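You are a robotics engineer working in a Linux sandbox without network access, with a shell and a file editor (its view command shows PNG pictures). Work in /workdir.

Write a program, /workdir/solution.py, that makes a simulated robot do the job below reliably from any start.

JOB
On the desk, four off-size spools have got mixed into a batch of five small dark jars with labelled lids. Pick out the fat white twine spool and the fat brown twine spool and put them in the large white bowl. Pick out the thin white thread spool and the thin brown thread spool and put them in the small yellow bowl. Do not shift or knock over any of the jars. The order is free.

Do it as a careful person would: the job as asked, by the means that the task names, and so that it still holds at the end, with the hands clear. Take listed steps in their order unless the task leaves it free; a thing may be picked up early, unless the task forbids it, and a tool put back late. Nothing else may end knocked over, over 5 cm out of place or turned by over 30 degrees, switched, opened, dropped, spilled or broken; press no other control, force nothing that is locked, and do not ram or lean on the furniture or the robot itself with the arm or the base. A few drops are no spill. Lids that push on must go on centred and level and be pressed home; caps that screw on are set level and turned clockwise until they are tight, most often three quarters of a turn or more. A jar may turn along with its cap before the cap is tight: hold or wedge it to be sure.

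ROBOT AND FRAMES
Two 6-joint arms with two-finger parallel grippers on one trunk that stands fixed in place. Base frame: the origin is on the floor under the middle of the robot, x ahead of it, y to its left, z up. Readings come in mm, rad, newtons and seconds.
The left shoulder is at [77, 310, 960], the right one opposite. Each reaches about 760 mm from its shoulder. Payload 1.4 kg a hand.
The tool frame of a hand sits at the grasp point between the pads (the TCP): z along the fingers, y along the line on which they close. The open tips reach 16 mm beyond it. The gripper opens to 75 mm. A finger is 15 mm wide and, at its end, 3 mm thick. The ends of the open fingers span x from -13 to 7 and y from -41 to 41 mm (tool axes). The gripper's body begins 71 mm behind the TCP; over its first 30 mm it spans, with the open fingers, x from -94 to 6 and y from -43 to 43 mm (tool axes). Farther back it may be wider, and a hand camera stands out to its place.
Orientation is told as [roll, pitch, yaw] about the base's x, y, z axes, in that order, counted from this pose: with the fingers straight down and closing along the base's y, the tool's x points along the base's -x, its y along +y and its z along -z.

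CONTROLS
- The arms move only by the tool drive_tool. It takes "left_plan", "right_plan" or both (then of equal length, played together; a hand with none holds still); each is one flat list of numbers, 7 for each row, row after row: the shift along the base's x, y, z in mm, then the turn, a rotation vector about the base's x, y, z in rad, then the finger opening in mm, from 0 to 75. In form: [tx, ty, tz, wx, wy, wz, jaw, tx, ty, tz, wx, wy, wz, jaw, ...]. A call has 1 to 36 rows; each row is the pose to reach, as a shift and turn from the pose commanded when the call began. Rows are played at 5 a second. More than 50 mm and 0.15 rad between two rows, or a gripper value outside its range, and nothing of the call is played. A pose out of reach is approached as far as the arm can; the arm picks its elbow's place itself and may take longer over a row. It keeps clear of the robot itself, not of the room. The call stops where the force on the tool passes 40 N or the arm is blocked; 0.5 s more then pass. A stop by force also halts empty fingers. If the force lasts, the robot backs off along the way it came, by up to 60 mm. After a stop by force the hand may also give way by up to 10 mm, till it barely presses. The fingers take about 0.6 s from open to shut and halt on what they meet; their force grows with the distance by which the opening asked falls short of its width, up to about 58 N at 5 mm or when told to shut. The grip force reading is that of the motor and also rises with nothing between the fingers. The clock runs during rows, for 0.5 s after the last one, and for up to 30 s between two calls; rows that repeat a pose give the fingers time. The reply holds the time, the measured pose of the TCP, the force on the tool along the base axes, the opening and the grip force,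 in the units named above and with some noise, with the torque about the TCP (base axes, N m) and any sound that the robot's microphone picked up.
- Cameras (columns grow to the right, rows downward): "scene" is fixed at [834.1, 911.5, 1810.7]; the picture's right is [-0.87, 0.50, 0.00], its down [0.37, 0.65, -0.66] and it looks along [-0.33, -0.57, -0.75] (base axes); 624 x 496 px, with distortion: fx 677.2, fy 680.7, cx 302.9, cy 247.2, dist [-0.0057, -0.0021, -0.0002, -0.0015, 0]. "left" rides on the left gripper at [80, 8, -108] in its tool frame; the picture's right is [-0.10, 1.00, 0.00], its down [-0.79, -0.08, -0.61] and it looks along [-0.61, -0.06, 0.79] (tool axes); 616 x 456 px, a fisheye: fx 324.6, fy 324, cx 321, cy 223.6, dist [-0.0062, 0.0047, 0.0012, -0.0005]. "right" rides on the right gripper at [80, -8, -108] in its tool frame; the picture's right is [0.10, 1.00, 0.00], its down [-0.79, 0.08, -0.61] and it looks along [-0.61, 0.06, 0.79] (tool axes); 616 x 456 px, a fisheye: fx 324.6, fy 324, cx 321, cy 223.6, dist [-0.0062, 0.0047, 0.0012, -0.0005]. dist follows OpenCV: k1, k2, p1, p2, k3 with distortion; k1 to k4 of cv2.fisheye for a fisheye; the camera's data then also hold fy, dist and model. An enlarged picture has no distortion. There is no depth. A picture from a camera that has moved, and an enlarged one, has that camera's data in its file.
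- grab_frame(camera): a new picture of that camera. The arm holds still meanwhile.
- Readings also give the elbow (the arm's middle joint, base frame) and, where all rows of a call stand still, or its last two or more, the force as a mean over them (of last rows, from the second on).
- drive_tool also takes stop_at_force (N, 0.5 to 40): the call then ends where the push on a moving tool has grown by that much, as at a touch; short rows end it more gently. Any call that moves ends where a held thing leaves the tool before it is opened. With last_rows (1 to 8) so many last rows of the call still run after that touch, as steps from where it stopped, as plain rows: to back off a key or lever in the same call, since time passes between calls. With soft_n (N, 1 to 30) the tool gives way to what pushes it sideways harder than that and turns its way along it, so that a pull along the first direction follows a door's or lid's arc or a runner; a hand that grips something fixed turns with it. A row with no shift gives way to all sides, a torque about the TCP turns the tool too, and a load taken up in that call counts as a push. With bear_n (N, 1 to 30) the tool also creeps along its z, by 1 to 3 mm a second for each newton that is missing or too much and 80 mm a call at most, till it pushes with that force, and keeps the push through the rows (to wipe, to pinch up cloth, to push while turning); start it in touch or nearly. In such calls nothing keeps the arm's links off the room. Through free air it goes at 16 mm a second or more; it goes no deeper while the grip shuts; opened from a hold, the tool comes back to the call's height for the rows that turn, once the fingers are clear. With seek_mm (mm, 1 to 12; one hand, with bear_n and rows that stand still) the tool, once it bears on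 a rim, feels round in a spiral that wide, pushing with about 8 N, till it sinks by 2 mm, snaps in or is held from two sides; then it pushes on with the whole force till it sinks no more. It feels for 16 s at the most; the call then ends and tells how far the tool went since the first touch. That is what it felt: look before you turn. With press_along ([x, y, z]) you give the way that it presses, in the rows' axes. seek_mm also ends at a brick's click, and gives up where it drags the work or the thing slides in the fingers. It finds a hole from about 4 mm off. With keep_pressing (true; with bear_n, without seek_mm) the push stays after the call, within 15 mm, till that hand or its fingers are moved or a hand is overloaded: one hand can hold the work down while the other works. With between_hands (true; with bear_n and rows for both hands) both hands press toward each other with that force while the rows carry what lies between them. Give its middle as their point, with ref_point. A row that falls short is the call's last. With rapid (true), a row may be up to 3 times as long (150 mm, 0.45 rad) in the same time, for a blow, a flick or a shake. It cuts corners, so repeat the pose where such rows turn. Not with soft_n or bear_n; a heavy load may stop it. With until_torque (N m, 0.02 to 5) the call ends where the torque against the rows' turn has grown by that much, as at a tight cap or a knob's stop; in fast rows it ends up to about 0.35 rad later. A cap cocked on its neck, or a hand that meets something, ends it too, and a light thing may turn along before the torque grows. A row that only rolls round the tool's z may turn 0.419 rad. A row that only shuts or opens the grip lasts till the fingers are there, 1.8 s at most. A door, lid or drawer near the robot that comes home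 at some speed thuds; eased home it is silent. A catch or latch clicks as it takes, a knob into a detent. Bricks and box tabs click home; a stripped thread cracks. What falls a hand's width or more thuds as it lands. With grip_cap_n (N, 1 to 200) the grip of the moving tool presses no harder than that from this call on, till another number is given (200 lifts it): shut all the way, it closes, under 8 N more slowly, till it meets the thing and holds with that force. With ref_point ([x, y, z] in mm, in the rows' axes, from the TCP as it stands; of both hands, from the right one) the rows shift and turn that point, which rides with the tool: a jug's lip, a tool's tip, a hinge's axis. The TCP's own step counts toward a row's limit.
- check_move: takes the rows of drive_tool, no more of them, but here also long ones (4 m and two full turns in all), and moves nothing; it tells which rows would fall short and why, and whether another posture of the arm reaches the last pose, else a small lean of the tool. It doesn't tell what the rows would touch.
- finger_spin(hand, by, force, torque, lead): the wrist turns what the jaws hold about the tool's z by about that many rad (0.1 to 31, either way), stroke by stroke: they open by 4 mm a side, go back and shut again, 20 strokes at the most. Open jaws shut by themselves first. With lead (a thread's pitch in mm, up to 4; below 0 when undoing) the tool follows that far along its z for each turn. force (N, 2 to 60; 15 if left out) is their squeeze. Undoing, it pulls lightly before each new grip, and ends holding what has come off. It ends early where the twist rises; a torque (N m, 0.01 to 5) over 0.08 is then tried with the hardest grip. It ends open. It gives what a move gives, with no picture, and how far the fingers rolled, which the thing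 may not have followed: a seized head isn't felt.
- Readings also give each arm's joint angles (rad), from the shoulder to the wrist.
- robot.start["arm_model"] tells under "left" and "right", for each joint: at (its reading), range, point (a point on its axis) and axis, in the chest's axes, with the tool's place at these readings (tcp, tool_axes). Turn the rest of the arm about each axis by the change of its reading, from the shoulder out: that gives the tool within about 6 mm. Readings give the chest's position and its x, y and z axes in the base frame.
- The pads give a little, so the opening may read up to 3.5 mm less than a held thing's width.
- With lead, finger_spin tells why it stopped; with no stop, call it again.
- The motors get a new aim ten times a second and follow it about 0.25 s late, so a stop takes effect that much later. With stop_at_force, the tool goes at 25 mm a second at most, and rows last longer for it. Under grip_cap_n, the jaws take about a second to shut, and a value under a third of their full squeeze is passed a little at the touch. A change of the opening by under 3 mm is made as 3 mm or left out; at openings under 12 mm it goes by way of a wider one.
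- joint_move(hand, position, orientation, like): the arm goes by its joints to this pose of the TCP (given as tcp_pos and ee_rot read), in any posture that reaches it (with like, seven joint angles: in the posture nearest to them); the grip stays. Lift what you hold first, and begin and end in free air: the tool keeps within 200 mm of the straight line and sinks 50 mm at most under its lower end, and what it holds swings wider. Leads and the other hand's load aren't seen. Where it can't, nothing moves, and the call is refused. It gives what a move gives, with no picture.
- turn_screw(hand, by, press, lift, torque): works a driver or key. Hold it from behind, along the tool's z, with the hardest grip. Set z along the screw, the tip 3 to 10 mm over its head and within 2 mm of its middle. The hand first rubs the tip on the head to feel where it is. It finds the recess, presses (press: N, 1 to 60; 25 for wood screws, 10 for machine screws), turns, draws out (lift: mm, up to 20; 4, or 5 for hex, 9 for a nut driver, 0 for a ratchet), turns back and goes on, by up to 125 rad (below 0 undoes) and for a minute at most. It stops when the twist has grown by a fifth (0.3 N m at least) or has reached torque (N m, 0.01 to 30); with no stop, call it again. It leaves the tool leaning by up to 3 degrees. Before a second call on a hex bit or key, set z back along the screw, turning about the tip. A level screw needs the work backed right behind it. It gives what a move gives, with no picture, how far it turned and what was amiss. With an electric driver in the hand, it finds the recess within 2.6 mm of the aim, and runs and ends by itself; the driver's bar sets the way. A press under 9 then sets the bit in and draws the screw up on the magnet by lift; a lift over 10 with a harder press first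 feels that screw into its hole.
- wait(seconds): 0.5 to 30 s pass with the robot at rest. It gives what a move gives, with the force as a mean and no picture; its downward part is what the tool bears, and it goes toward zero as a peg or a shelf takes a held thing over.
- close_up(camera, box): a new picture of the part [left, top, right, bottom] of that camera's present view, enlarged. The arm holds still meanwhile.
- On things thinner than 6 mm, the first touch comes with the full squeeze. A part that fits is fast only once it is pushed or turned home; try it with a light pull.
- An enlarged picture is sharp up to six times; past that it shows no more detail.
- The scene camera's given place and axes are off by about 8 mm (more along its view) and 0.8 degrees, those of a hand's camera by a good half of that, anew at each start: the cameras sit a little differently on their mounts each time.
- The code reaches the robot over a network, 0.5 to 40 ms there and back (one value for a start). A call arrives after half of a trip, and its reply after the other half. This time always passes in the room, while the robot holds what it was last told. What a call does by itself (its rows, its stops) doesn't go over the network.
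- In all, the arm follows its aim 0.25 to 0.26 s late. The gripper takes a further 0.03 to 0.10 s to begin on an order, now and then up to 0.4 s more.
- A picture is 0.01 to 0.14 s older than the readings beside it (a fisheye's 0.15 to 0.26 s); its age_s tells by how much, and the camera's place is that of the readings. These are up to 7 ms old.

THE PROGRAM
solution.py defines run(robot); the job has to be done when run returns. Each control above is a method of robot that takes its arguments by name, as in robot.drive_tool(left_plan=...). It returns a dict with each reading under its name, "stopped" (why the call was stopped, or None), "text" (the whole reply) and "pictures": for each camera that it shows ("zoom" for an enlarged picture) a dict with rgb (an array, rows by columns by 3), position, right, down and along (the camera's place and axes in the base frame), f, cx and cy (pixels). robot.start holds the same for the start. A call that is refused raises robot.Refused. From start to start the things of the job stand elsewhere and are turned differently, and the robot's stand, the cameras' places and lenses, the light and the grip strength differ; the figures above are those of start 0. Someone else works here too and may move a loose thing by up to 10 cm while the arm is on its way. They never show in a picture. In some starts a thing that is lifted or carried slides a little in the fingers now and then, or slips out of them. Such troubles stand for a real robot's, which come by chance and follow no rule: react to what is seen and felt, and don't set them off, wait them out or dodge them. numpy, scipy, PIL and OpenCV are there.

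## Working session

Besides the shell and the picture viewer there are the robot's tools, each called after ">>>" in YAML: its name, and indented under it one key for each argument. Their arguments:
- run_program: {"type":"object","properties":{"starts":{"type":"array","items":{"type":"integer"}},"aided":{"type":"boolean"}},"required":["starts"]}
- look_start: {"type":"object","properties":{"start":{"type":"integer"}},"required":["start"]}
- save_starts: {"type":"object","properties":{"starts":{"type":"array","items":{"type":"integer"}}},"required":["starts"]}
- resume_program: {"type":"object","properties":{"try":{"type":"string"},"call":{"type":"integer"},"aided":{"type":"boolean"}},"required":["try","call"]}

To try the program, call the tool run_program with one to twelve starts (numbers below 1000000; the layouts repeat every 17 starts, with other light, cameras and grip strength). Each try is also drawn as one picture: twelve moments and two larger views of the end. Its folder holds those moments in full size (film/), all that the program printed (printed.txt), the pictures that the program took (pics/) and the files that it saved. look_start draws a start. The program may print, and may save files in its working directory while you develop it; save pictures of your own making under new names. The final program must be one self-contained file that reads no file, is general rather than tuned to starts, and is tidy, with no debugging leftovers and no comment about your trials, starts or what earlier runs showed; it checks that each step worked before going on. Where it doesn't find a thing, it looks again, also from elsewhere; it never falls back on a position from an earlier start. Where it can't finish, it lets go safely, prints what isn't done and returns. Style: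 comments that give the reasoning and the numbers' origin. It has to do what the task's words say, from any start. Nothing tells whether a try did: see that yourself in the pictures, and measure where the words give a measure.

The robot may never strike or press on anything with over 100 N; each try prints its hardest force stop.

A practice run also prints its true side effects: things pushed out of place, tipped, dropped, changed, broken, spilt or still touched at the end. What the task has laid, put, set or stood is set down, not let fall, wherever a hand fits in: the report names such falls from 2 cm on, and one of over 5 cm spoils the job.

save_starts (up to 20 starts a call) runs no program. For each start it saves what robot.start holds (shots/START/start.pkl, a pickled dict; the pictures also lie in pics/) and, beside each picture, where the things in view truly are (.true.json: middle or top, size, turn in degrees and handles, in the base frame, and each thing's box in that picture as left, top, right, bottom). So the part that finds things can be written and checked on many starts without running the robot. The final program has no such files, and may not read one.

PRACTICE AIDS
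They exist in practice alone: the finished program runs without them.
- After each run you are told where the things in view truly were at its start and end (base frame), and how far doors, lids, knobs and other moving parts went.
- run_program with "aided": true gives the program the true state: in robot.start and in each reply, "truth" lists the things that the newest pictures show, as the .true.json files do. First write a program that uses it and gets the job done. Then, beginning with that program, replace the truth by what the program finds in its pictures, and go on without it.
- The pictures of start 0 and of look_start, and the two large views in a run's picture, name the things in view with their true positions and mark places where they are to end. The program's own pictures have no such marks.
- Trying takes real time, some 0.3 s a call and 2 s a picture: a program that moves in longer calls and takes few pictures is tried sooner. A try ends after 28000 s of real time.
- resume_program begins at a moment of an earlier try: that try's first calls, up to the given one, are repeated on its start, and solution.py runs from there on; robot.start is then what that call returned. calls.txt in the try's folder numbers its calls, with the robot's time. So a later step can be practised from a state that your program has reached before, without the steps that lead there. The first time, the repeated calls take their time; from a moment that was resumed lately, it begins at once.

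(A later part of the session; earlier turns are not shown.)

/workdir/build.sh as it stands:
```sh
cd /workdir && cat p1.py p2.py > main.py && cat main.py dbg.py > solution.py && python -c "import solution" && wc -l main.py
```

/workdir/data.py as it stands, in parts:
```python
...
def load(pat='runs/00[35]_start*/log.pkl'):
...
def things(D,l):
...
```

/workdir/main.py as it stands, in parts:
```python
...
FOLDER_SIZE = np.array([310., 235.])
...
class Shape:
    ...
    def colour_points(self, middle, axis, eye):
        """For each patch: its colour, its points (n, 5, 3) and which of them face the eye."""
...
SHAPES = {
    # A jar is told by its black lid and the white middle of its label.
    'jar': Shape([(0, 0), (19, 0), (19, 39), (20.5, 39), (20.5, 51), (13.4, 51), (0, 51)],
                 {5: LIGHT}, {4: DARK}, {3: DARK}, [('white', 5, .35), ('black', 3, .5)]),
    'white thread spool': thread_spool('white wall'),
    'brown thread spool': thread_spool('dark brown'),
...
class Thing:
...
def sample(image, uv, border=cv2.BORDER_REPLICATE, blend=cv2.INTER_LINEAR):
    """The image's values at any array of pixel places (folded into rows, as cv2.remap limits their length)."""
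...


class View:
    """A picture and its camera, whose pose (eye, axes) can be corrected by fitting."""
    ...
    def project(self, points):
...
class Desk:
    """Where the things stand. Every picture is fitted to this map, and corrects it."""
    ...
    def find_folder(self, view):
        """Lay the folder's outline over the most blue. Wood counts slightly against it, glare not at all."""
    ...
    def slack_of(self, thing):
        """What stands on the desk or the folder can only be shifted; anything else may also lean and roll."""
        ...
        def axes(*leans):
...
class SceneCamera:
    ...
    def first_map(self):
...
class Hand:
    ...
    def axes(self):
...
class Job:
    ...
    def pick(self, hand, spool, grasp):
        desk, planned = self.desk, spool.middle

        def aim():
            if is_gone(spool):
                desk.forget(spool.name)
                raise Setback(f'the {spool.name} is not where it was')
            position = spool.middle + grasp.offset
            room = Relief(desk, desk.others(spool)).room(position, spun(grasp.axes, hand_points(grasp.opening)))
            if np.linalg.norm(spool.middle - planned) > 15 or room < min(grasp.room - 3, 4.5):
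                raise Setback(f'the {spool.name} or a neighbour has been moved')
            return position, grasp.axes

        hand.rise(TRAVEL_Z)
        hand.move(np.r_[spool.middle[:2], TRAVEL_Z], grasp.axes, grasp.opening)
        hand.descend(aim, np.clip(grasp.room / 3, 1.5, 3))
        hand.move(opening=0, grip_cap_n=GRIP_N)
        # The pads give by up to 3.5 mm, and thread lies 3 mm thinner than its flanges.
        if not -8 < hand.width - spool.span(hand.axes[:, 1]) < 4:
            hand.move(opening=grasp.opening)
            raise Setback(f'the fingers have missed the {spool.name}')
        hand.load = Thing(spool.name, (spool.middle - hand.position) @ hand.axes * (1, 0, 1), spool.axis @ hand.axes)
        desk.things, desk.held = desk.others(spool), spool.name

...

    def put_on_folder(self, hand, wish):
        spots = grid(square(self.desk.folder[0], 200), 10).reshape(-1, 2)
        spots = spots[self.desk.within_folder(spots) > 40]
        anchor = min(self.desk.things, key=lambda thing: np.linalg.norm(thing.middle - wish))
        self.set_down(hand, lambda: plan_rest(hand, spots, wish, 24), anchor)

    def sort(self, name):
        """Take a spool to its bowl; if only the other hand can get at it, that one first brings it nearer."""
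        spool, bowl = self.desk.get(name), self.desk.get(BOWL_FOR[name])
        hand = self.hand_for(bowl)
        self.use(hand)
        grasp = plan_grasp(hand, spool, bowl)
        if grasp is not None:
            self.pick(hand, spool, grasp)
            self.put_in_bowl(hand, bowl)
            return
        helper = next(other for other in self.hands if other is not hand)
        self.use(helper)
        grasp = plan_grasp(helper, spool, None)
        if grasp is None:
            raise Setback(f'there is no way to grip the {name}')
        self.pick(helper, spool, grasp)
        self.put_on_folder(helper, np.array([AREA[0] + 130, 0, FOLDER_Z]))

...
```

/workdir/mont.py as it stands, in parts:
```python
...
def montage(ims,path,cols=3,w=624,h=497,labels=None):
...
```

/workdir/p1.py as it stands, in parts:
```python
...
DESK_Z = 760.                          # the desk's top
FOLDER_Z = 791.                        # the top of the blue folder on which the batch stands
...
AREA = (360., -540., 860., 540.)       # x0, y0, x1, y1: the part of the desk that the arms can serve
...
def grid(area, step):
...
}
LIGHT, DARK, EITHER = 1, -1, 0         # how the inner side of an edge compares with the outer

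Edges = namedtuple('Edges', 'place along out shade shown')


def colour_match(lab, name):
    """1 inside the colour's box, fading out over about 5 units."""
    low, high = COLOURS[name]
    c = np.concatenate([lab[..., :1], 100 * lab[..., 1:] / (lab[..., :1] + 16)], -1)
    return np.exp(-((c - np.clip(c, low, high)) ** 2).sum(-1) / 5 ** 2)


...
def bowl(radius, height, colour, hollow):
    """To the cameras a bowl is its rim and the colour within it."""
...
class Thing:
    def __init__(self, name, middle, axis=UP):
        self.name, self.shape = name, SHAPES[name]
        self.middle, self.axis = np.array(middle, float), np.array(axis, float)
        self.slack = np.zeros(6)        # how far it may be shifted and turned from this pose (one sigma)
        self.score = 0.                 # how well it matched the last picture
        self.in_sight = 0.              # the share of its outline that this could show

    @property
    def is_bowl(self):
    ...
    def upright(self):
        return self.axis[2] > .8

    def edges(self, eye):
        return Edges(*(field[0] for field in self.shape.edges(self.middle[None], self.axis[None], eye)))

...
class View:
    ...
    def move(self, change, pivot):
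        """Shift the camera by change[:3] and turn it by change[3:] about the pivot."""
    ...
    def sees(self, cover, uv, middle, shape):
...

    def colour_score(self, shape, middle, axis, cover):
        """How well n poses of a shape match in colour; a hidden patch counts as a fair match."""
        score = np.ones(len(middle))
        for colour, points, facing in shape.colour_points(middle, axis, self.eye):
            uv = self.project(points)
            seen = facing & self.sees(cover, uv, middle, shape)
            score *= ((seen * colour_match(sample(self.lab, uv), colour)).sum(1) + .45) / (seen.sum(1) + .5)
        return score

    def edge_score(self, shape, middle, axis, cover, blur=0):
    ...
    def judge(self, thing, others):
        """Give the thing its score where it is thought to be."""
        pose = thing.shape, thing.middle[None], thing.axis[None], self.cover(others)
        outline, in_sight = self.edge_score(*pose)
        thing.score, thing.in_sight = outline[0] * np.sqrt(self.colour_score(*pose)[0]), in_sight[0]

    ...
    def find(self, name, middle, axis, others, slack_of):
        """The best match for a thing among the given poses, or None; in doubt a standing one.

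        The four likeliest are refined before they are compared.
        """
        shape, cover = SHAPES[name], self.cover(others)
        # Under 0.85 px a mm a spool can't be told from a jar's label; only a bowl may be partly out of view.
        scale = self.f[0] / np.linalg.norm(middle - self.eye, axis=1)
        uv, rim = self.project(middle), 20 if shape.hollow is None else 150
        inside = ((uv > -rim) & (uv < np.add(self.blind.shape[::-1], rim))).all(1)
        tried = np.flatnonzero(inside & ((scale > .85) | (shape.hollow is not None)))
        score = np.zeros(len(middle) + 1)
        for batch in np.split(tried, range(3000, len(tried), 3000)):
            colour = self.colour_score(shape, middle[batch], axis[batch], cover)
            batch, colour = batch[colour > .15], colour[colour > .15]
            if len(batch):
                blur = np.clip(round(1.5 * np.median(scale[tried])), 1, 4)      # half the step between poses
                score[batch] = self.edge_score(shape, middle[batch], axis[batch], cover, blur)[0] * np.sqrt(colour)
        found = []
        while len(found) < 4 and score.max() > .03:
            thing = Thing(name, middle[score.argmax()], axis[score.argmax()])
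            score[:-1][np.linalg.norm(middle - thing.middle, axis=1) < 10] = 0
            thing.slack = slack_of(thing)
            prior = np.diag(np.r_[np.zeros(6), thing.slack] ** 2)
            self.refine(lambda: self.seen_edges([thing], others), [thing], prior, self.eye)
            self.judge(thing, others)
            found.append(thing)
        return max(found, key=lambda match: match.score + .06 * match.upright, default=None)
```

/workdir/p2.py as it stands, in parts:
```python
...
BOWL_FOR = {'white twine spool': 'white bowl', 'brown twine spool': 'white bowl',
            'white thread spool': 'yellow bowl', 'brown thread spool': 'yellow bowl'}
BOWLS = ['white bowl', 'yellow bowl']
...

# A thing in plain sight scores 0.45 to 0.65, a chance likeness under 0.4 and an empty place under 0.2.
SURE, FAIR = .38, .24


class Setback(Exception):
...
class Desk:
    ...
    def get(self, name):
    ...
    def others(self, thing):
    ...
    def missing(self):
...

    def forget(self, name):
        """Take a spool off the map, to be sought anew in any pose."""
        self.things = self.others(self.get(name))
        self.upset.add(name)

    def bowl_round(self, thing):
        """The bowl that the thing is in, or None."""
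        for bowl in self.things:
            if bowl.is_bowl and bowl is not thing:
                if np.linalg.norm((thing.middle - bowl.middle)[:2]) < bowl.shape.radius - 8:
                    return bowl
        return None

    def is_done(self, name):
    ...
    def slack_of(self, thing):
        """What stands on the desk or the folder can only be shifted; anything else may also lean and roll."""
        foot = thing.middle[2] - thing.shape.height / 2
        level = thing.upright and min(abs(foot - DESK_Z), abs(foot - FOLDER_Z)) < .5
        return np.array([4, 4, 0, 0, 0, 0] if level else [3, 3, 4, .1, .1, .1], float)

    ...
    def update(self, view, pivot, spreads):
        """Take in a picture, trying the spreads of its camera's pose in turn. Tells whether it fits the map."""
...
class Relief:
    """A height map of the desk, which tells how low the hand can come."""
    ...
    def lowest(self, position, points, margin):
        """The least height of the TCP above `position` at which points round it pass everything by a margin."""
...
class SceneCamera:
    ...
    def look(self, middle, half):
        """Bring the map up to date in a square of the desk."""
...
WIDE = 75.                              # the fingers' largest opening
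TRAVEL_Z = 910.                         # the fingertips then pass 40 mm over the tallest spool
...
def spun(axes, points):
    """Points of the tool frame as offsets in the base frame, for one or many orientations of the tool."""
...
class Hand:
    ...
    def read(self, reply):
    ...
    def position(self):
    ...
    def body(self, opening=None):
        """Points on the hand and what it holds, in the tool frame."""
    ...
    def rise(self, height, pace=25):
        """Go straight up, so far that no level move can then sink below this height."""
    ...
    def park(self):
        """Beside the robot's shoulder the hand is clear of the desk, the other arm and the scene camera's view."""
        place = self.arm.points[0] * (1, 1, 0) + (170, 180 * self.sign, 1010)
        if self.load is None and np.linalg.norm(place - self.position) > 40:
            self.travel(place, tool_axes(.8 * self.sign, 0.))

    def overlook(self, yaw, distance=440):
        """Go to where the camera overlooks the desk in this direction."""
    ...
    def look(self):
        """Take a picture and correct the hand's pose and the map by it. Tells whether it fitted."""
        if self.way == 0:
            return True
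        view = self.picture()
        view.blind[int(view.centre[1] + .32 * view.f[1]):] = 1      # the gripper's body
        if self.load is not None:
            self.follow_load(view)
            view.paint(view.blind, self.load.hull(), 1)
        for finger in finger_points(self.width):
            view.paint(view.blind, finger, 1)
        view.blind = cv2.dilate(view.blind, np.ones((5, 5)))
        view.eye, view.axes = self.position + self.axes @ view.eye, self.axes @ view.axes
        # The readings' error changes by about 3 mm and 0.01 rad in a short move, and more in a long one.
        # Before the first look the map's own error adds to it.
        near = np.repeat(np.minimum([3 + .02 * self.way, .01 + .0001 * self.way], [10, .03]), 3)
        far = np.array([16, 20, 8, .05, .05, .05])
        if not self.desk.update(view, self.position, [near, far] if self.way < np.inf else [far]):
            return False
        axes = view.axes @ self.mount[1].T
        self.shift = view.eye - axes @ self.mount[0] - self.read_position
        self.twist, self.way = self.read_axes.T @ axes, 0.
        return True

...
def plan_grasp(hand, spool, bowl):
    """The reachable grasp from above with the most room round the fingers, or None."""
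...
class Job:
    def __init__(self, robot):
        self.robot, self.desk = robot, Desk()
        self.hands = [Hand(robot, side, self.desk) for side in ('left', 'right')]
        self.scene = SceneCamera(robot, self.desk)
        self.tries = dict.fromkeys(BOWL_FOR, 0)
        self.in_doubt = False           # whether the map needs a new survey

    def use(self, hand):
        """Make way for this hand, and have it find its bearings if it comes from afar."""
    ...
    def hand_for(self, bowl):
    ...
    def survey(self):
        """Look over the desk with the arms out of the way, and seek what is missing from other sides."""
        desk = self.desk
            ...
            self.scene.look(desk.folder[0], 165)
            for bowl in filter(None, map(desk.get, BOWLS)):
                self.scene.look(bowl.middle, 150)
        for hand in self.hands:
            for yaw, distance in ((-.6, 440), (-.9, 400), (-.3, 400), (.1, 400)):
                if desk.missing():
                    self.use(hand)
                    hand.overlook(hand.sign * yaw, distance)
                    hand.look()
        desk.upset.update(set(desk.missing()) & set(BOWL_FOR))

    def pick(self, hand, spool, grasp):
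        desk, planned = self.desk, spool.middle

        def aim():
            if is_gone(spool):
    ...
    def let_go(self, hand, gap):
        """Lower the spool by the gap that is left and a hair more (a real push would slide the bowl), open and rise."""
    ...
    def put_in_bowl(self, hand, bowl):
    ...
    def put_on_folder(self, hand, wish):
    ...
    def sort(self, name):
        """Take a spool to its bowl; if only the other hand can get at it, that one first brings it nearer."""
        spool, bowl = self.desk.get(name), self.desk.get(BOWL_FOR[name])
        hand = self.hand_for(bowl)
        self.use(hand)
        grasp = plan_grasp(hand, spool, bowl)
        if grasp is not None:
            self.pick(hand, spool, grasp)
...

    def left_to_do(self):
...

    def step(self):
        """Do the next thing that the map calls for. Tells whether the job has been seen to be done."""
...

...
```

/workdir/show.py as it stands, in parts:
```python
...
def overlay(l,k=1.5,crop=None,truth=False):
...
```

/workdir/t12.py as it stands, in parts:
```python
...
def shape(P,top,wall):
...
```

```bash
cd /workdir && cat > tmp/s2.py <<'E'
import sys; sys.path.insert(0,'/workdir')
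from show import *
ims=[];lab=[]
for run,ids in (('009_start12',(48,51)),('009_start13',(46,49))):
    L=pickle.load(open(f'runs/{run}/looks.pkl','rb'))
    for i in ids:
        l=L[i]; v=View(l['pic']); v.eye,v.axes=l['pose']
        b=[m for n,m,a,s in l['after'] if n=='yellow bowl'][0]
        u=v.project(b); r=np.linalg.norm(v.project(b+v.axes[:,0]*70)-u)
        crop=[max(0,u[0]-r),max(0,u[1]-r),u[0]+r,u[1]+r]
        k=370/(2*r)
        ims.append(overlay(l,k,crop)); 
        im=cv2.resize(l['pic']['rgb'],None,fx=k,fy=k,interpolation=cv2.INTER_CUBIC); im=(255*(im/255.)**.75).astype(np.uint8)
        ims.append(im[int(crop[1]*k):int(crop[3]*k),int(crop[0]*k):int(crop[2]*k)]); lab+=[f'{run} L{i}','']
        print([(t['name'],t['centre'],t['tilt']) for t in l['truth'] if 'thread' in t['name']])
montage(ims,'tmp/m.png',4,370,370,lab)
E
python tmp/s2.py
```

```text
[('thread spool', [536.0, -363.0, 793.0], 0), ('thread spool', [511.0, -354.0, 793.0], 0)]
[('thread spool', [536.0, -363.0, 793.0], 0), ('thread spool', [511.0, -354.0, 793.0], 0)]
[('thread spool', [464.0, -252.0, 793.0], 0), ('thread spool', [436.0, -258.0, 795.0], 10)]
[('thread spool', [464.0, -252.0, 793.0], 0), ('thread spool', [436.0, -258.0, 795.0], 10)]
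```

View /workdir/tmp/m.png

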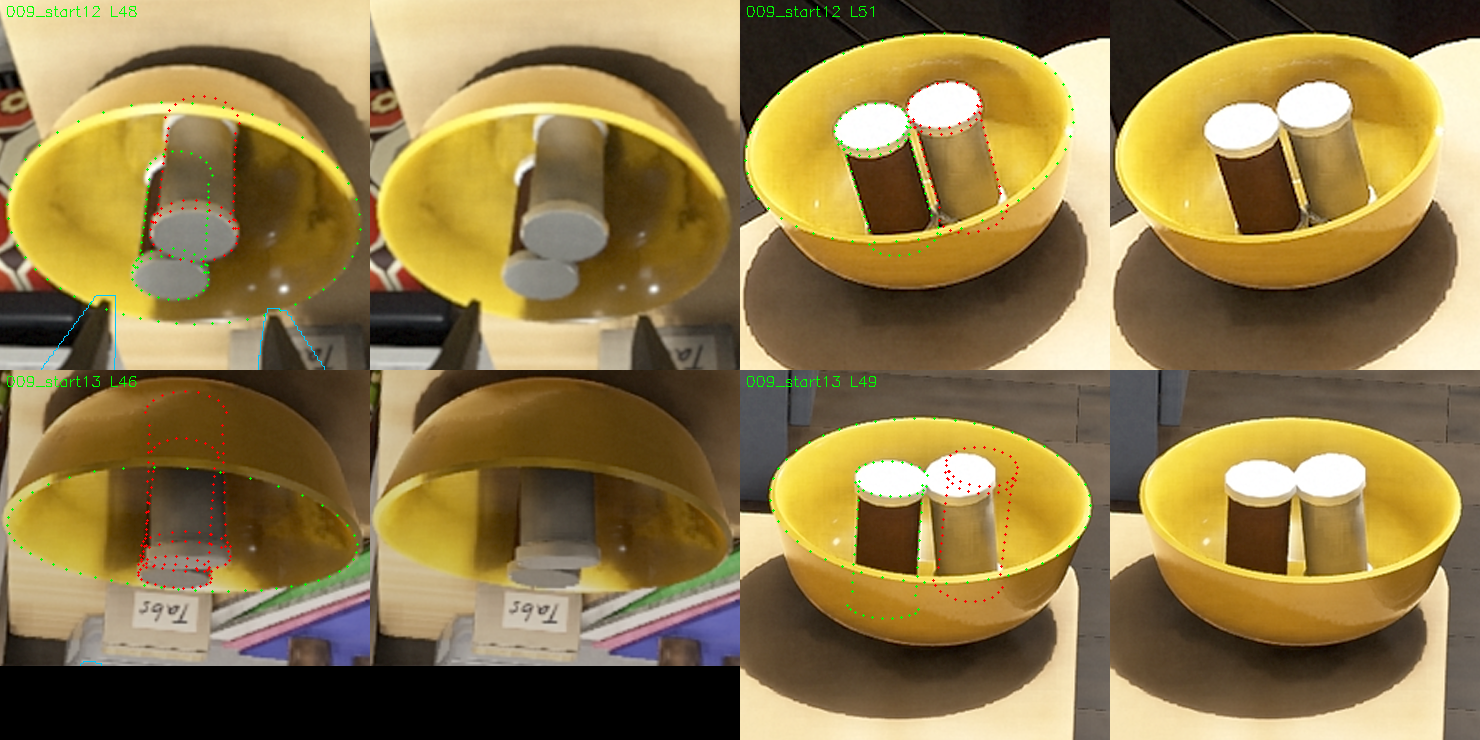

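```bash
cd /workdir && cat > tmp/s3.py <<'E'
import sys; sys.path.insert(0,'/workdir')
from show import *
for run,ids in (('009_start12',(37,47,48,49,51)),('009_start13',(32,46,49)),('008_start3',(-4,-3,-1)),('008_start0',(-1,))):
    L=pickle.load(open(f'runs/{run}/looks.pkl','rb'))
    for i in ids:
        l=L[i]; v=View(l['pic']); v.eye,v.axes=l['pose']
        for n,m,a,s in l['after']:
            if 'thread' in n and m[2]<810:
                out=[]
                for c,p,f in SHAPES[n].colour_points(m[None],a[None],v.eye):
                    lab=sample(v.lab,v.project(p))[0]; cc=np.c_[lab[:,:1],100*lab[:,1:]/(lab[:,:1]+16)]
                    out.append((c,np.median(cc,0).round().astype(int).tolist()))
                print(run,i,n,round(s,2),out)
E
python tmp/s3.py
```

```text
009_start12 37 brown thread spool 0.64 [('white', [73, -2, 4]), ('dark brown', [15, 33, 51]), ('dark brown', [21, 31, 51])]
009_start12 47 brown thread spool 0.0 [('white', [18, -1, 8]), ('dark brown', [14, 6, 27]), ('dark brown', [15, 2, 22])]
009_start12 48 brown thread spool 0.5 [('white', [46, -1, 8]), ('dark brown', [29, 5, 39]), ('dark brown', [48, -1, 8])]
009_start12 48 white thread spool 0.05 [('white', [45, -1, 6]), ('white wall', [43, 6, 43]), ('white wall', [26, 6, 44])]
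009_start12 49 brown thread spool 0.44 [('white', [100, 0, 0]), ('dark brown', [13, 44, 63]), ('dark brown', [14, 41, 60])]
009_start12 49 white thread spool 0.02 [('white', [100, 0, 0]), ('white wall', [43, 16, 69]), ('white wall', [49, 13, 58])]
009_start12 51 brown thread spool 0.51 [('white', [100, 0, 0]), ('dark brown', [13, 44, 63]), ('dark brown', [14, 41, 61])]
009_start12 51 white thread spool 0.05 [('white', [100, 0, 0]), ('white wall', [46, 15, 70]), ('white wall', [44, 13, 61])]
009_start13 32 brown thread spool 0.43 [('white', [43, 2, 14]), ('dark brown', [20, 42, 62]), ('dark brown', [21, 43, 62])]
009_start13 46 brown thread spool 0.19 [('white', [44, 3, 14]), ('dark brown', [10, 4, 23]), ('dark brown', [23, 6, 26])]
009_start13 46 white thread spool 0.06 [('white', [44, 3, 16]), ('white wall', [21, 25, 75]), ('white wall', [11, 6, 24])]
009_start13 49 brown thread spool 0.41 [('white', [100, 0, 0]), ('dark brown', [13, 41, 60]), ('dark brown', [42, 14, 56])]
009_start13 49 white thread spool 0.0 [('white', [100, 0, 2]), ('white wall', [43, 15, 70]), ('white wall', [49, 12, 62])]
008_start3 -4 brown thread spool 0.44 [('white', [94, 0, -1]), ('dark brown', [16, 32, 48]), ('dark brown', [21, 28, 45])]
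008_start3 -4 white thread spool 0.63 [('white', [87, 0, 3]), ('white wall', [87, 0, 3]), ('white wall', [86, 0, 3])]
008_start3 -3 brown thread spool 0.49 [('white', [99, 0, 1]), ('dark brown', [11, 26, 36]), ('dark brown', [14, 43, 52])]
008_start3 -3 white thread spool 0.42 [('white', [50, 20, 73]), ('white wall', [91, 1, 6]), ('white wall', [90, 0, 7])]
008_start3 -1 brown thread spool 0.57 [('white', [99, 0, 2]), ('dark brown', [11, 18, 30]), ('dark brown', [13, 38, 54])]
008_start3 -1 white thread spool 0.42 [('white', [70, 1, 14]), ('white wall', [91, 0, 7]), ('white wall', [89, 1, 7])]
008_start0 -1 brown thread spool 0.43 [('white', [99, -1, 3]), ('dark brown', [8, 21, 50]), ('dark brown', [6, 28, 35])]
008_start0 -1 white thread spool -0.02 [('white', [65, 5, 35]), ('white wall', [35, 19, 69]), ('white wall', [24, 15, 46])]
```

```bash
cd /workdir && cp p1.py tmp/p1_a.py && cp p2.py tmp/p2_a.py && python - <<'E'
import re
def sub(f, a, b, n=1):
    s=open(f).read(); assert s.count(a)>=1, a; assert n!=1 or s.count(a)==1, (s.count(a), a); open(f,'w').write(s.replace(a,b))
sub('p1.py', """LIGHT, DARK, EITHER""", """YELLOW_CAST = np.array([0, 10, 45])    # in the yellow bowl a wall's a and b may be higher by this much
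LIGHT, DARK, EITHER""")
sub('p1.py', '''def colour_match(lab, name):
    """1 inside the colour's box, fading out over about 5 units."""''', '''def colour_match(lab, name, cast):
    """1 inside the colour's box, fading out over about 5 units."""''')
sub('p1.py', "np.clip(c, low, high))", "np.clip(c, low, high + cast))")
sub('p1.py', '''    def colour_score(self, shape, middle, axis, cover):
        """How well n poses of a shape match in colour; a hidden patch counts as a fair match."""
        score = np.ones(len(middle))
        for colour, points, facing in shape.colour_points(middle, axis, self.eye):
            uv = self.project(points)
            seen = facing & self.sees(cover, uv, middle, shape)
            score *= ((seen * colour_match(sample(self.lab, uv), colour)).sum(1) + .45) / (seen.sum(1) + .5)
        return score
''', '''    def colour_score(self, shape, middle, axis, cover, others):
        """How well n poses of a shape match in colour; a hidden patch counts as a fair match."""
        score = np.ones(len(middle))
        cast = sum(bowl.encloses(middle)[:, None, None] * YELLOW_CAST for bowl in others if bowl.name == 'yellow bowl')
        for colour, points, facing in shape.colour_points(middle, axis, self.eye):
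            uv = self.project(points)
            seen = facing & self.sees(cover, uv, middle, shape)
            match = colour_match(sample(self.lab, uv), colour, cast * np.array(colour != 'white'))
            score *= ((seen * match).sum(1) + .45) / (seen.sum(1) + .5)
        return score
''')
sub('p1.py', "np.sqrt(self.colour_score(*pose)[0]), in_sight[0]", "np.sqrt(self.colour_score(*pose, others)[0]), in_sight[0]")
sub('p1.py', "self.colour_score(shape, middle[batch], axis[batch], cover)", "self.colour_score(shape, middle[batch], axis[batch], cover, others)")
sub('p1.py', '''    def edges(self, eye):
        return Edges''', '''    def stands_on(self, level):
        return self.upright and abs(self.middle[2] - self.shape.height / 2 - level) < .5

    def encloses(self, places):
        """In plan, whether these places lie well within its rim."""
        return np.linalg.norm((places - self.middle)[..., :2], axis=-1) < self.shape.radius - 8

    def edges(self, eye):
        return Edges''')
sub('p1.py', '''        """The best match for a thing among the given poses, or None; in doubt a standing one.

        The four likeliest are refined before they are compared.
        """''', '''        """The best match for a thing among the given poses, or None.

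        The four likeliest are refined before they are compared. In doubt, as one picture hardly
        tells height from distance, a thing is taken to stand, and to stand on the folder.
        """''')
sub('p1.py', '''        return max(found, key=lambda match: match.score + .06 * match.upright, default=None)''',
 '''        return max(found, key=lambda each: each.score + .06 * (each.upright + each.stands_on(FOLDER_Z)), default=None)''')
sub('p1.py', "        self.in_sight = 0.              # the share of its outline that this could show\n", "        self.in_sight = 0.              # the share of its outline that this could show\n        self.seen = False               # whether any picture has shown it there\n")
sub('p1.py', "        return self.axis[2] > .8", "        return bool(self.axis[2] > .8)")
sub('p1.py', "LIGHT, DARK, EITHER = 1, -1, 0         # how the inner side of an edge compares with the outer\n", """LIGHT, DARK, EITHER = 1, -1, 0         # how the inner side of an edge compares with the outer

# A thing in plain sight scores 0.45 to 0.8, a chance likeness under 0.4 and an empty place under 0.2.
SURE, FAIR = .38, .24
""")
sub('p1.py', "others)[0]), in_sight[0]\n", "others)[0]), in_sight[0]\n        thing.seen |= thing.score > FAIR\n")
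sub('p2.py', """
# A thing in plain sight scores 0.45 to 0.65, a chance likeness under 0.4 and an empty place under 0.2.
SURE, FAIR = .38, .24
""", "")
sub('p2.py', '''        for bowl in self.things:
            if bowl.is_bowl and bowl is not thing:
                if np.linalg.norm((thing.middle - bowl.middle)[:2]) < bowl.shape.radius - 8:
                    return bowl
        return None
''', '''        return next((bowl for bowl in self.others(thing) if bowl.is_bowl and bowl.encloses(thing.middle)), None)
''')
sub('p2.py', '''        foot = thing.middle[2] - thing.shape.height / 2
        level = thing.upright and min(abs(foot - DESK_Z), abs(foot - FOLDER_Z)) < .5
''', '''        level = thing.stands_on(DESK_Z) or thing.stands_on(FOLDER_Z)
''')
sub('p2.py', '''    def forget(self, name):''', '''    def unseen(self):
        """The spools that no picture has shown since they were let go."""
        return [thing.name for thing in self.things if not thing.seen]

    def forget(self, name):''')
sub('p2.py', '''        if self.load is None and np.linalg.norm(place - self.position) > 40:
            self.travel''', '''        if self.load is not None:
            self.rise(TRAVEL_Z, pace=12)
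        elif np.linalg.norm(place - self.position) > 40:
            self.travel''')
sub('p2.py', '''            for bowl in filter(None, map(desk.get, BOWLS)):
                self.scene.look(bowl.middle, 150)
        for hand in self.hands:
            for yaw, distance in ((-.6, 440), (-.9, 400), (-.3, 400), (.1, 400)):
                if desk.missing():
                    self.use(hand)
                    hand.overlook(hand.sign * yaw, distance)
                    hand.look()
        desk.upset.update(set(desk.missing()) & set(BOWL_FOR))
''', '''            for bowl in filter(None, map(desk.get, BOWLS)):
                self.scene.look(bowl.middle, 150)
        for middle in grid(AREA, 270).reshape(-1, 2) + 130:
            if desk.missing():
                self.scene.look(middle, 165)
        for hand in self.hands:
            for yaw, distance in ((-.6, 440), (.1, 400), (-.9, 400), (-.3, 400)):
                if desk.held is None and (desk.missing() or desk.unseen()):
                    self.use(hand)
                    hand.overlook(hand.sign * yaw, distance)
                    hand.look()
        desk.upset.update(set(desk.missing()) & set(BOWL_FOR))
        self.in_doubt = False
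''')
s=open('p2.py').read()
i=s.index('    def step(self):')
s=s[:i]+'''    def next_spool(self):
        ready = [name for name in self.left_to_do()
                 if self.desk.get(name) and self.desk.get(BOWL_FOR[name]) and self.tries[name] < 6]
        return min(ready, key=self.urgency, default=None)

    def step(self):
        """Do the next thing that the map calls for. Tells whether there was anything to do."""
        desk = self.desk
        if self.in_doubt or (desk.held is None and self.next_spool() is None):
            self.survey()
            if desk.missing() and desk.held is None and self.next_spool() is None:
                self.survey()           # this time also for spools that lie on their sides
        holder = next((hand for hand in self.hands if hand.load is not None), None)
        if holder and holder is self.hand_for(desk.get(BOWL_FOR[desk.held])):
            self.put_in_bowl(holder, desk.get(BOWL_FOR[desk.held]))
        elif holder:
            self.put_on_folder(holder, holder.position)
        elif self.next_spool():
            self.sort(self.next_spool())
        else:
            return False
        return True

    def work(self):
        for _ in range(20):         # five steps do the job when nothing goes wrong
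            try:
                if not self.step():
                    return
            except (Setback, self.robot.Refused) as setback:
                print(f'Looking again, as {setback}.')
                # If a hand's look has just fitted and nothing is missing, the map is as new as it can be.
                self.in_doubt = bool(self.desk.missing()) or all(hand.way > 0 for hand in self.hands)

    def wind_up(self):
        """Leave the hands empty and clear. A spool that is still held is set down right where it is."""
        for hand in self.hands:
            try:
                if hand.load is not None:
                    points = spun(hand.axes, hand.body())
                    floor = Relief(self.desk, self.desk.things).lowest(hand.position, points, 0)
                    hand.move(np.r_[hand.position[:2], floor + 5], pace=10)
                    self.let_go(hand, hand.position[2] - floor)
            except (Setback, self.robot.Refused) as setback:
                print(f'Letting go at once, as {setback}.')
                hand.load = None
                hand.move(opening=WIDE)
            try:
                hand.park()
            except (Setback, self.robot.Refused) as setback:
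                print(f'The hand stays where it is, as {setback}.')

    def report(self):
        for name in self.left_to_do():
            print(f'Not done: the {name} is not in the {BOWL_FOR[name]}.')
        for name in self.desk.unseen():
            print(f'Not sure: the {name} has not been seen since it was let go.')
        if not self.left_to_do() and not self.desk.unseen():
            print('Done: all four spools have been seen in their bowls.')


def run(robot):
    job = Job(robot)
    job.work()
    job.wind_up()
    job.report()
'''
open('p2.py','w').write(s)
sub('p2.py', '''        hand = self.hand_for(bowl)
        self.use(hand)
        grasp = plan_grasp(hand, spool, bowl)''', '''        hand = self.hand_for(bowl)
        self.tries[name] += 1
        self.use(hand)
        grasp = plan_grasp(hand, spool, bowl)''')
sub('p2.py', "        self.in_doubt = False           # whether", "        self.in_doubt = True            # whether")
E
./build.sh; cat t8.py; cat t10.py
```

```text
1268 main.py
from main import *
import pickle,glob,time
from mont import montage
class Fake:
    def __init__(s,D,start): s.start=start; s.q=[l['pic'] for l in D['log'] if l['cam']=='scene']
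    def close_up(s,**k): return dict(pictures=dict(zoom=s.q.pop(0)))
for f in sorted(glob.glob('runs/005_*/log.pkl')):
    D=pickle.load(open(f,'rb')); n=int(f.split('start')[1].split('/')[0])
    start=pickle.load(open(f'shots/{n}/start.pkl','rb'))
    job=Job(Fake(D,start)); t0=time.time(); job.scene.first_map(); d=job.desk
    T=D['log'][0]['truth']
    print(n,'%.1fs'%(time.time()-t0),'missing',d.missing(),'folder',d.folder[0].round(),[round(t.score,2) for t in d.things])
    for name in BOWL_FOR:
        if not d.get(name): continue
        b=d.get(BOWL_FOR[name]); h=job.hand_for(b); t0=time.time(); g=plan_grasp(h,d.get(name),b)
        print('    ',name,g and (round(np.degrees(np.arccos(-g.axes[2,2]))),round(np.degrees(np.arctan2(g.axes[1,2],g.axes[0,2])-h.arm.bearing(d.get(name).middle))),round(g.opening),round(float(g.room),1)),'%.1fs'%(time.time()-t0),end='')
    print()
from main import *
import pickle,glob,time,json
for n in range(17):
    start=pickle.load(open(f'shots/{n}/start.pkl','rb'))
    d=Desk(); t0=time.time(); v=View(start['pictures']['scene']); d.find_folder(v); d.complete(v,BOWLS)
    T=json.load(open(glob.glob(f'shots/{n}/pics/*scene*.true.json')[0])); T=T if isinstance(T,list) else T['things']
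    tw=[t for t in T if t['name']=='twine spool'][0]['centre']
    B={'white bowl':[t['centre'] for t in T if t['name']=='bowl'],'yellow bowl':[t['centre'] for t in T if t['name']=='glazed bowl']}
    print(n,(d.folder[0]-tw[:2]-[134,-85]).round(),np.degrees(np.arctan2(*d.folder[1][0][::-1])).round(1),[(t.name[0],round(t.score,2),B[t.name] and (t.middle-B[t.name][0])[:2].round().tolist()) for t in d.things],'%.1f'%(time.time()-t0))
```

```bash
cd /workdir && python - <<'E'
def sub(f, a, b, n=1):
    s=open(f).read(); assert s.count(a)>=1, a; assert n!=1 or s.count(a)==1, (s.count(a), a); open(f,'w').write(s.replace(a,b))
sub('p2.py', '''    def put_on_folder(self, hand, wish):
''', '''    def hand_over(self, hand):
        """Set the spool down on the folder, near the robot and between its arms."""
        wish = np.array([AREA[0] + 130, 0, FOLDER_Z])
''')
sub('p2.py', "self.put_on_folder(helper, np.array([AREA[0] + 130, 0, FOLDER_Z]))", "self.hand_over(helper)")
sub('p2.py', "self.put_on_folder(holder, holder.position)", "self.hand_over(holder)")
sub('p2.py', '''            hand.move(opening=grasp.opening)
            raise''', '''            hand.move(opening=grasp.opening)
            desk.upset.add(spool.name)
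            raise''')
E
./build.sh; cat > t14.py <<'E'
# replay the first map of logged runs and compare heights
from main import *
import pickle,glob,time,sys
class Fake:
    def __init__(s,pics,start): s.start=start; s.q=pics
    def close_up(s,**k): return dict(pictures=dict(zoom=s.q.pop(0)))
for f in sorted(glob.glob('runs/005_*/log.pkl')):
    D=pickle.load(open(f,'rb')); n=int(f.split('start')[1].split('/')[0])
    start=pickle.load(open(f'shots/{n}/start.pkl','rb'))
    job=Job(Fake([l['pic'] for l in D['log'] if l['cam']=='scene'],start)); job.scene.first_map(); d=job.desk
    print(n,d.missing(),[(t.name[:1]+t.name[6:8],round(float(t.middle[2]-t.shape.height/2)),round(float(t.score),2)) for t in d.things])
E
python t14.py; cat > t15.py <<'E'
from show import *
for run,ids in (('009_start12',(48,49,51)),('009_start13',(46,49))):
    L=pickle.load(open(f'runs/{run}/looks.pkl','rb'))
    for i in ids:
        l=L[i]; v=View(l['pic']); v.eye,v.axes=l['pose0']; v.blind=l['blind']
        d=Desk(); d.folder=l['folder']; d.upset=set(l['upset']); d.things=[Thing(n,m,a) for n,m,a,s in l['before']]
        for t,s in zip(d.things,L[i-1]['slack']): t.slack=s if len(L[i-1]['slack'])==len(d.things) else .4*d.slack_of(t)
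        for t in d.things[len(L[i-1]['slack']):]: t.slack=d.slack_of(t)
        ok=d.update(v,l['pivot'],l['spreads'])
        print(run,i,ok,[(t.name,t.middle.round().tolist(),t.axis.round(2).tolist(),round(float(t.score),2)) for t in d.things if 'thread' in t.name])
E
python t15.py
```

```text
1271 main.py
0 [] [('y b', 760, 0.82), ('wbo', 760, 0.76), ('j', 791, 0.77), ('wtw', 791, 0.7), ('j', 791, 0.7), ('btw', 791, 0.61), ('j', 791, 0.59), ('j', 791, 0.58), ('wth', 791, 0.57), ('bth', 791, 0.52), ('j', 791, 0.51)]
11 [] [('y b', 760, 0.65), ('wbo', 760, 0.56), ('bth', 791, 0.6), ('wtw', 791, 0.54), ('btw', 791, 0.53), ('wth', 791, 0.52), ('j', 791, 0.51), ('j', 791, 0.5), ('j', 791, 0.49), ('j', 791, 0.44), ('j', 791, 0.41)]
13 [] [('y b', 760, 0.58), ('wbo', 760, 0.5), ('wtw', 791, 0.65), ('bth', 760, 0.62), ('btw', 791, 0.59), ('j', 760, 0.58), ('wth', 791, 0.53), ('j', 791, 0.5), ('j', 791, 0.48), ('j', 791, 0.47), ('j', 791, 0.47)]
14 [] [('y b', 760, 0.75), ('wbo', 760, 0.52), ('j', 791, 0.8), ('j', 791, 0.79), ('j', 791, 0.64), ('wtw', 791, 0.64), ('bth', 791, 0.64), ('j', 791, 0.59), ('btw', 791, 0.59), ('wth', 791, 0.57), ('j', 791, 0.56)]
16 [] [('y b', 760, 0.83), ('wbo', 760, 0.72), ('j', 791, 0.78), ('j', 791, 0.75), ('wtw', 791, 0.74), ('j', 791, 0.73), ('j', 791, 0.58), ('bth', 791, 0.58), ('wth', 760, 0.56), ('j', 791, 0.54), ('btw', 791, 0.53)]
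3 [] [('y b', 760, 0.75), ('wbo', 760, 0.7), ('wtw', 791, 0.72), ('j', 791, 0.67), ('btw', 791, 0.66), ('j', 791, 0.65), ('j', 791, 0.58), ('bth', 791, 0.55), ('j', 791, 0.51), ('j', 791, 0.49), ('wth', 791, 0.48)]
4 [] [('y b', 760, 0.71), ('wbo', 760, 0.69), ('wtw', 791, 0.67), ('j', 791, 0.64), ('btw', 791, 0.64), ('j', 791, 0.61), ('bth', 791, 0.52), ('j', 791, 0.5), ('wth', 775, 0.51), ('j', 791, 0.5), ('j', 791, 0.49)]
9 [] [('y b', 760, 0.67), ('wbo', 760, 0.6), ('wtw', 791, 0.71), ('j', 791, 0.59), ('j', 791, 0.62), ('bth', 791, 0.57), ('j', 791, 0.57), ('btw', 791, 0.56), ('j', 791, 0.53), ('j', 791, 0.51), ('wth', 791, 0.51)]
009_start12 48 True [('brown thread spool', [543.0, -359.0, 793.0], [-0.04, 0.0, 1.0], 0.5), ('white thread spool', [514.0, -350.0, 796.0], [0.0, -0.01, 1.0], 0.53)]
009_start12 49 True [('brown thread spool', [543.0, -359.0, 793.0], [-0.02, -0.0, 1.0], 0.57), ('white thread spool', [517.0, -350.0, 796.0], [-0.0, -0.01, 1.0], 0.3)]
009_start12 51 True [('brown thread spool', [543.0, -359.0, 793.0], [-0.01, 0.0, 1.0], 0.64), ('white thread spool', [517.0, -350.0, 794.0], [0.0, 0.01, 1.0], 0.6)]
009_start13 46 True [('brown thread spool', [448.0, -217.0, 793.0], [-0.04, -0.02, 1.0], 0.19), ('white thread spool', [413.0, -225.0, 797.0], [-0.04, 0.05, 1.0], 0.09)]
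009_start13 49 True [('brown thread spool', [448.0, -217.0, 793.0], [-0.0, 0.01, 1.0], 0.4), ('white thread spool', [420.0, -228.0, 793.0], [0.1, 0.3, 0.95], 0.56)]
```

```bash
cd /workdir && cat > t16.py <<'E'
from show import *
ims=[];lab=[]
for f in sorted(glob.glob('runs/005_*/log.pkl')):
    D=pickle.load(open(f,'rb')); n=int(f.split('start')[1].split('/')[0])
    pic=[l['pic'] for l in D['log'] if l['cam']=='scene'][0]
    v=View(pic); d=Desk(); d.find_folder(v); m,ax=d.folder
    im=pic['rgb'].copy()
    c=np.array([np.r_[m+ax.T@(FOLDER_SIZE/2*s),FOLDER_Z] for s in ((1,1),(1,-1),(-1,-1),(-1,1))])
    cv2.polylines(im,[v.project(c).round().astype(np.int32)],True,(255,0,0),1)
    u=v.project(np.r_[m,FOLDER_Z]).astype(int); im=im[max(0,u[1]-130):u[1]+130,max(0,u[0]-150):u[0]+150]
    ims.append(im); lab.append(f'{n} {np.degrees(np.arctan2(*ax[0][::-1])):.0f}')
montage(ims,'tmp/m.png',4,375,325,lab)
E
python t16.py
```

```text
(no output)
```

View /workdir/tmp/m.png

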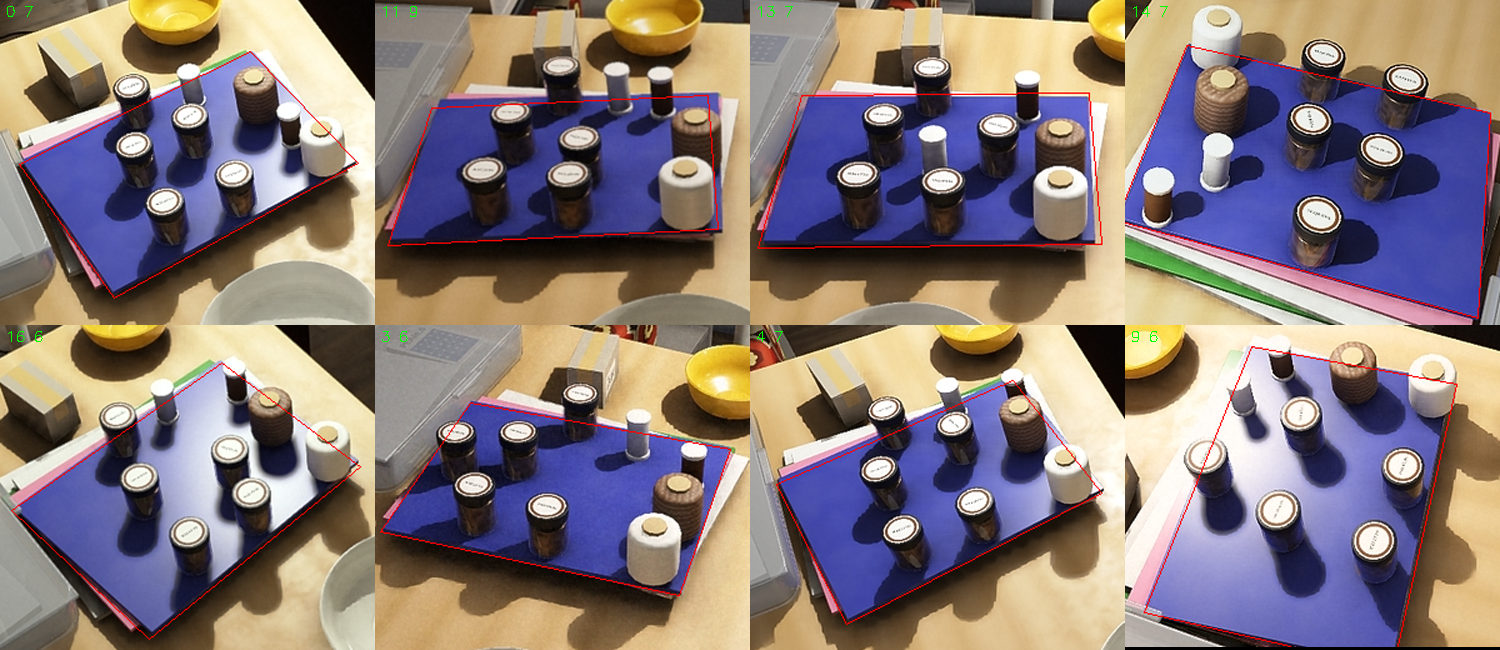

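```bash
cd /workdir && cat > t17.py <<'E'
from main import *
import pickle,glob
import builtins
class Fake:
    def __init__(s,pics,start): s.start=start; s.q=pics
    def close_up(s,**k): return dict(pictures=dict(zoom=s.q.pop(0)))
import main
def mx(a,*r,**k):
    if not r and isinstance(a,list) and a and isinstance(a[0],Thing) and 'key' in k:
        b=builtins.max(a,**k)
        if not b.is_bowl and not b.stands_on(FOLDER_Z) and b.score>SURE:
            s=str([(t.name,t.middle.round().tolist(),round(float(t.score),2)) for t in a])
            if s not in SEEN: print(s); SEEN.add(s)
    return builtins.max(a,*r,**k)
SEEN=set(); main.max=mx
for n in (13,16,4):
    D=pickle.load(open(f'runs/005_start{n}/log.pkl','rb'))
    start=pickle.load(open(f'shots/{n}/start.pkl','rb'))
    job=Job(Fake([l['pic'] for l in D['log'] if l['cam']=='scene'],start)); job.scene.first_map(); d=job.desk
    print(n)
E
python t17.py | sed 's/ spool//g; s/\.0//g' | cut -c1-220 | awk 'NR%2==0 || length($0)<5'
```

```text
[('jar', [656, -79, 786], 0.58), ('jar', [645, -34, 816], 0.47), ('jar', [562, 56, 816], 0.5), ('jar', [675, 51, 816], 0.47)]
13
[('white thread', [591, -131, 786], 0.56), ('white thread', [604, -105, 817], 0.53), ('white thread', [634, 18, 817], 0.23), ('white thread', [666, 107, 817], 0.18)]
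16
[('white thread', [638, -164, 801], 0.51), ('white thread', [637, -181, 786], 0.45), ('white thread', [639, -144, 817], 0.48), ('white thread', [638, -167, 786], 0.21)]
4
```

```bash
cd /workdir && python - <<'E'
def sub(f, a, b, n=1):
    s=open(f).read(); assert s.count(a)>=1, a; assert n!=1 or s.count(a)==1, (s.count(a), a); open(f,'w').write(s.replace(a,b))
sub('p1.py', '''        return max(found, key=lambda each: each.score + .06 * (each.upright + each.stands_on(FOLDER_Z)), default=None)''',
'''        return max(found, default=None,
                   key=lambda match: match.score + .06 * match.upright + .12 * match.stands_on(FOLDER_Z))''')
sub('p1.py', "        return bool(self.axis[2] > .8)", "        return self.axis[2] > .8")
E
./build.sh; python t14.py | grep -oE "^[0-9]+|\('[a-z ]+', 7[67][05], [0-9.]+\)" | tr '\n' ' '
```

```text
1272 main.py
0 ('y b', 760, 0.82) ('wbo', 760, 0.76) 11 ('y b', 760, 0.65) ('wbo', 760, 0.56) 13 ('y b', 760, 0.58) ('wbo', 760, 0.5) 14 ('y b', 760, 0.75) ('wbo', 760, 0.52) 16 ('y b', 760, 0.83) ('wbo', 760, 0.72) 3 ('y b', 760, 0.75) ('wbo', 760, 0.7) 4 ('y b', 760, 0.71) ('wbo', 760, 0.69) 9 ('y b', 760, 0.67) ('wbo', 760, 0.6) 
```

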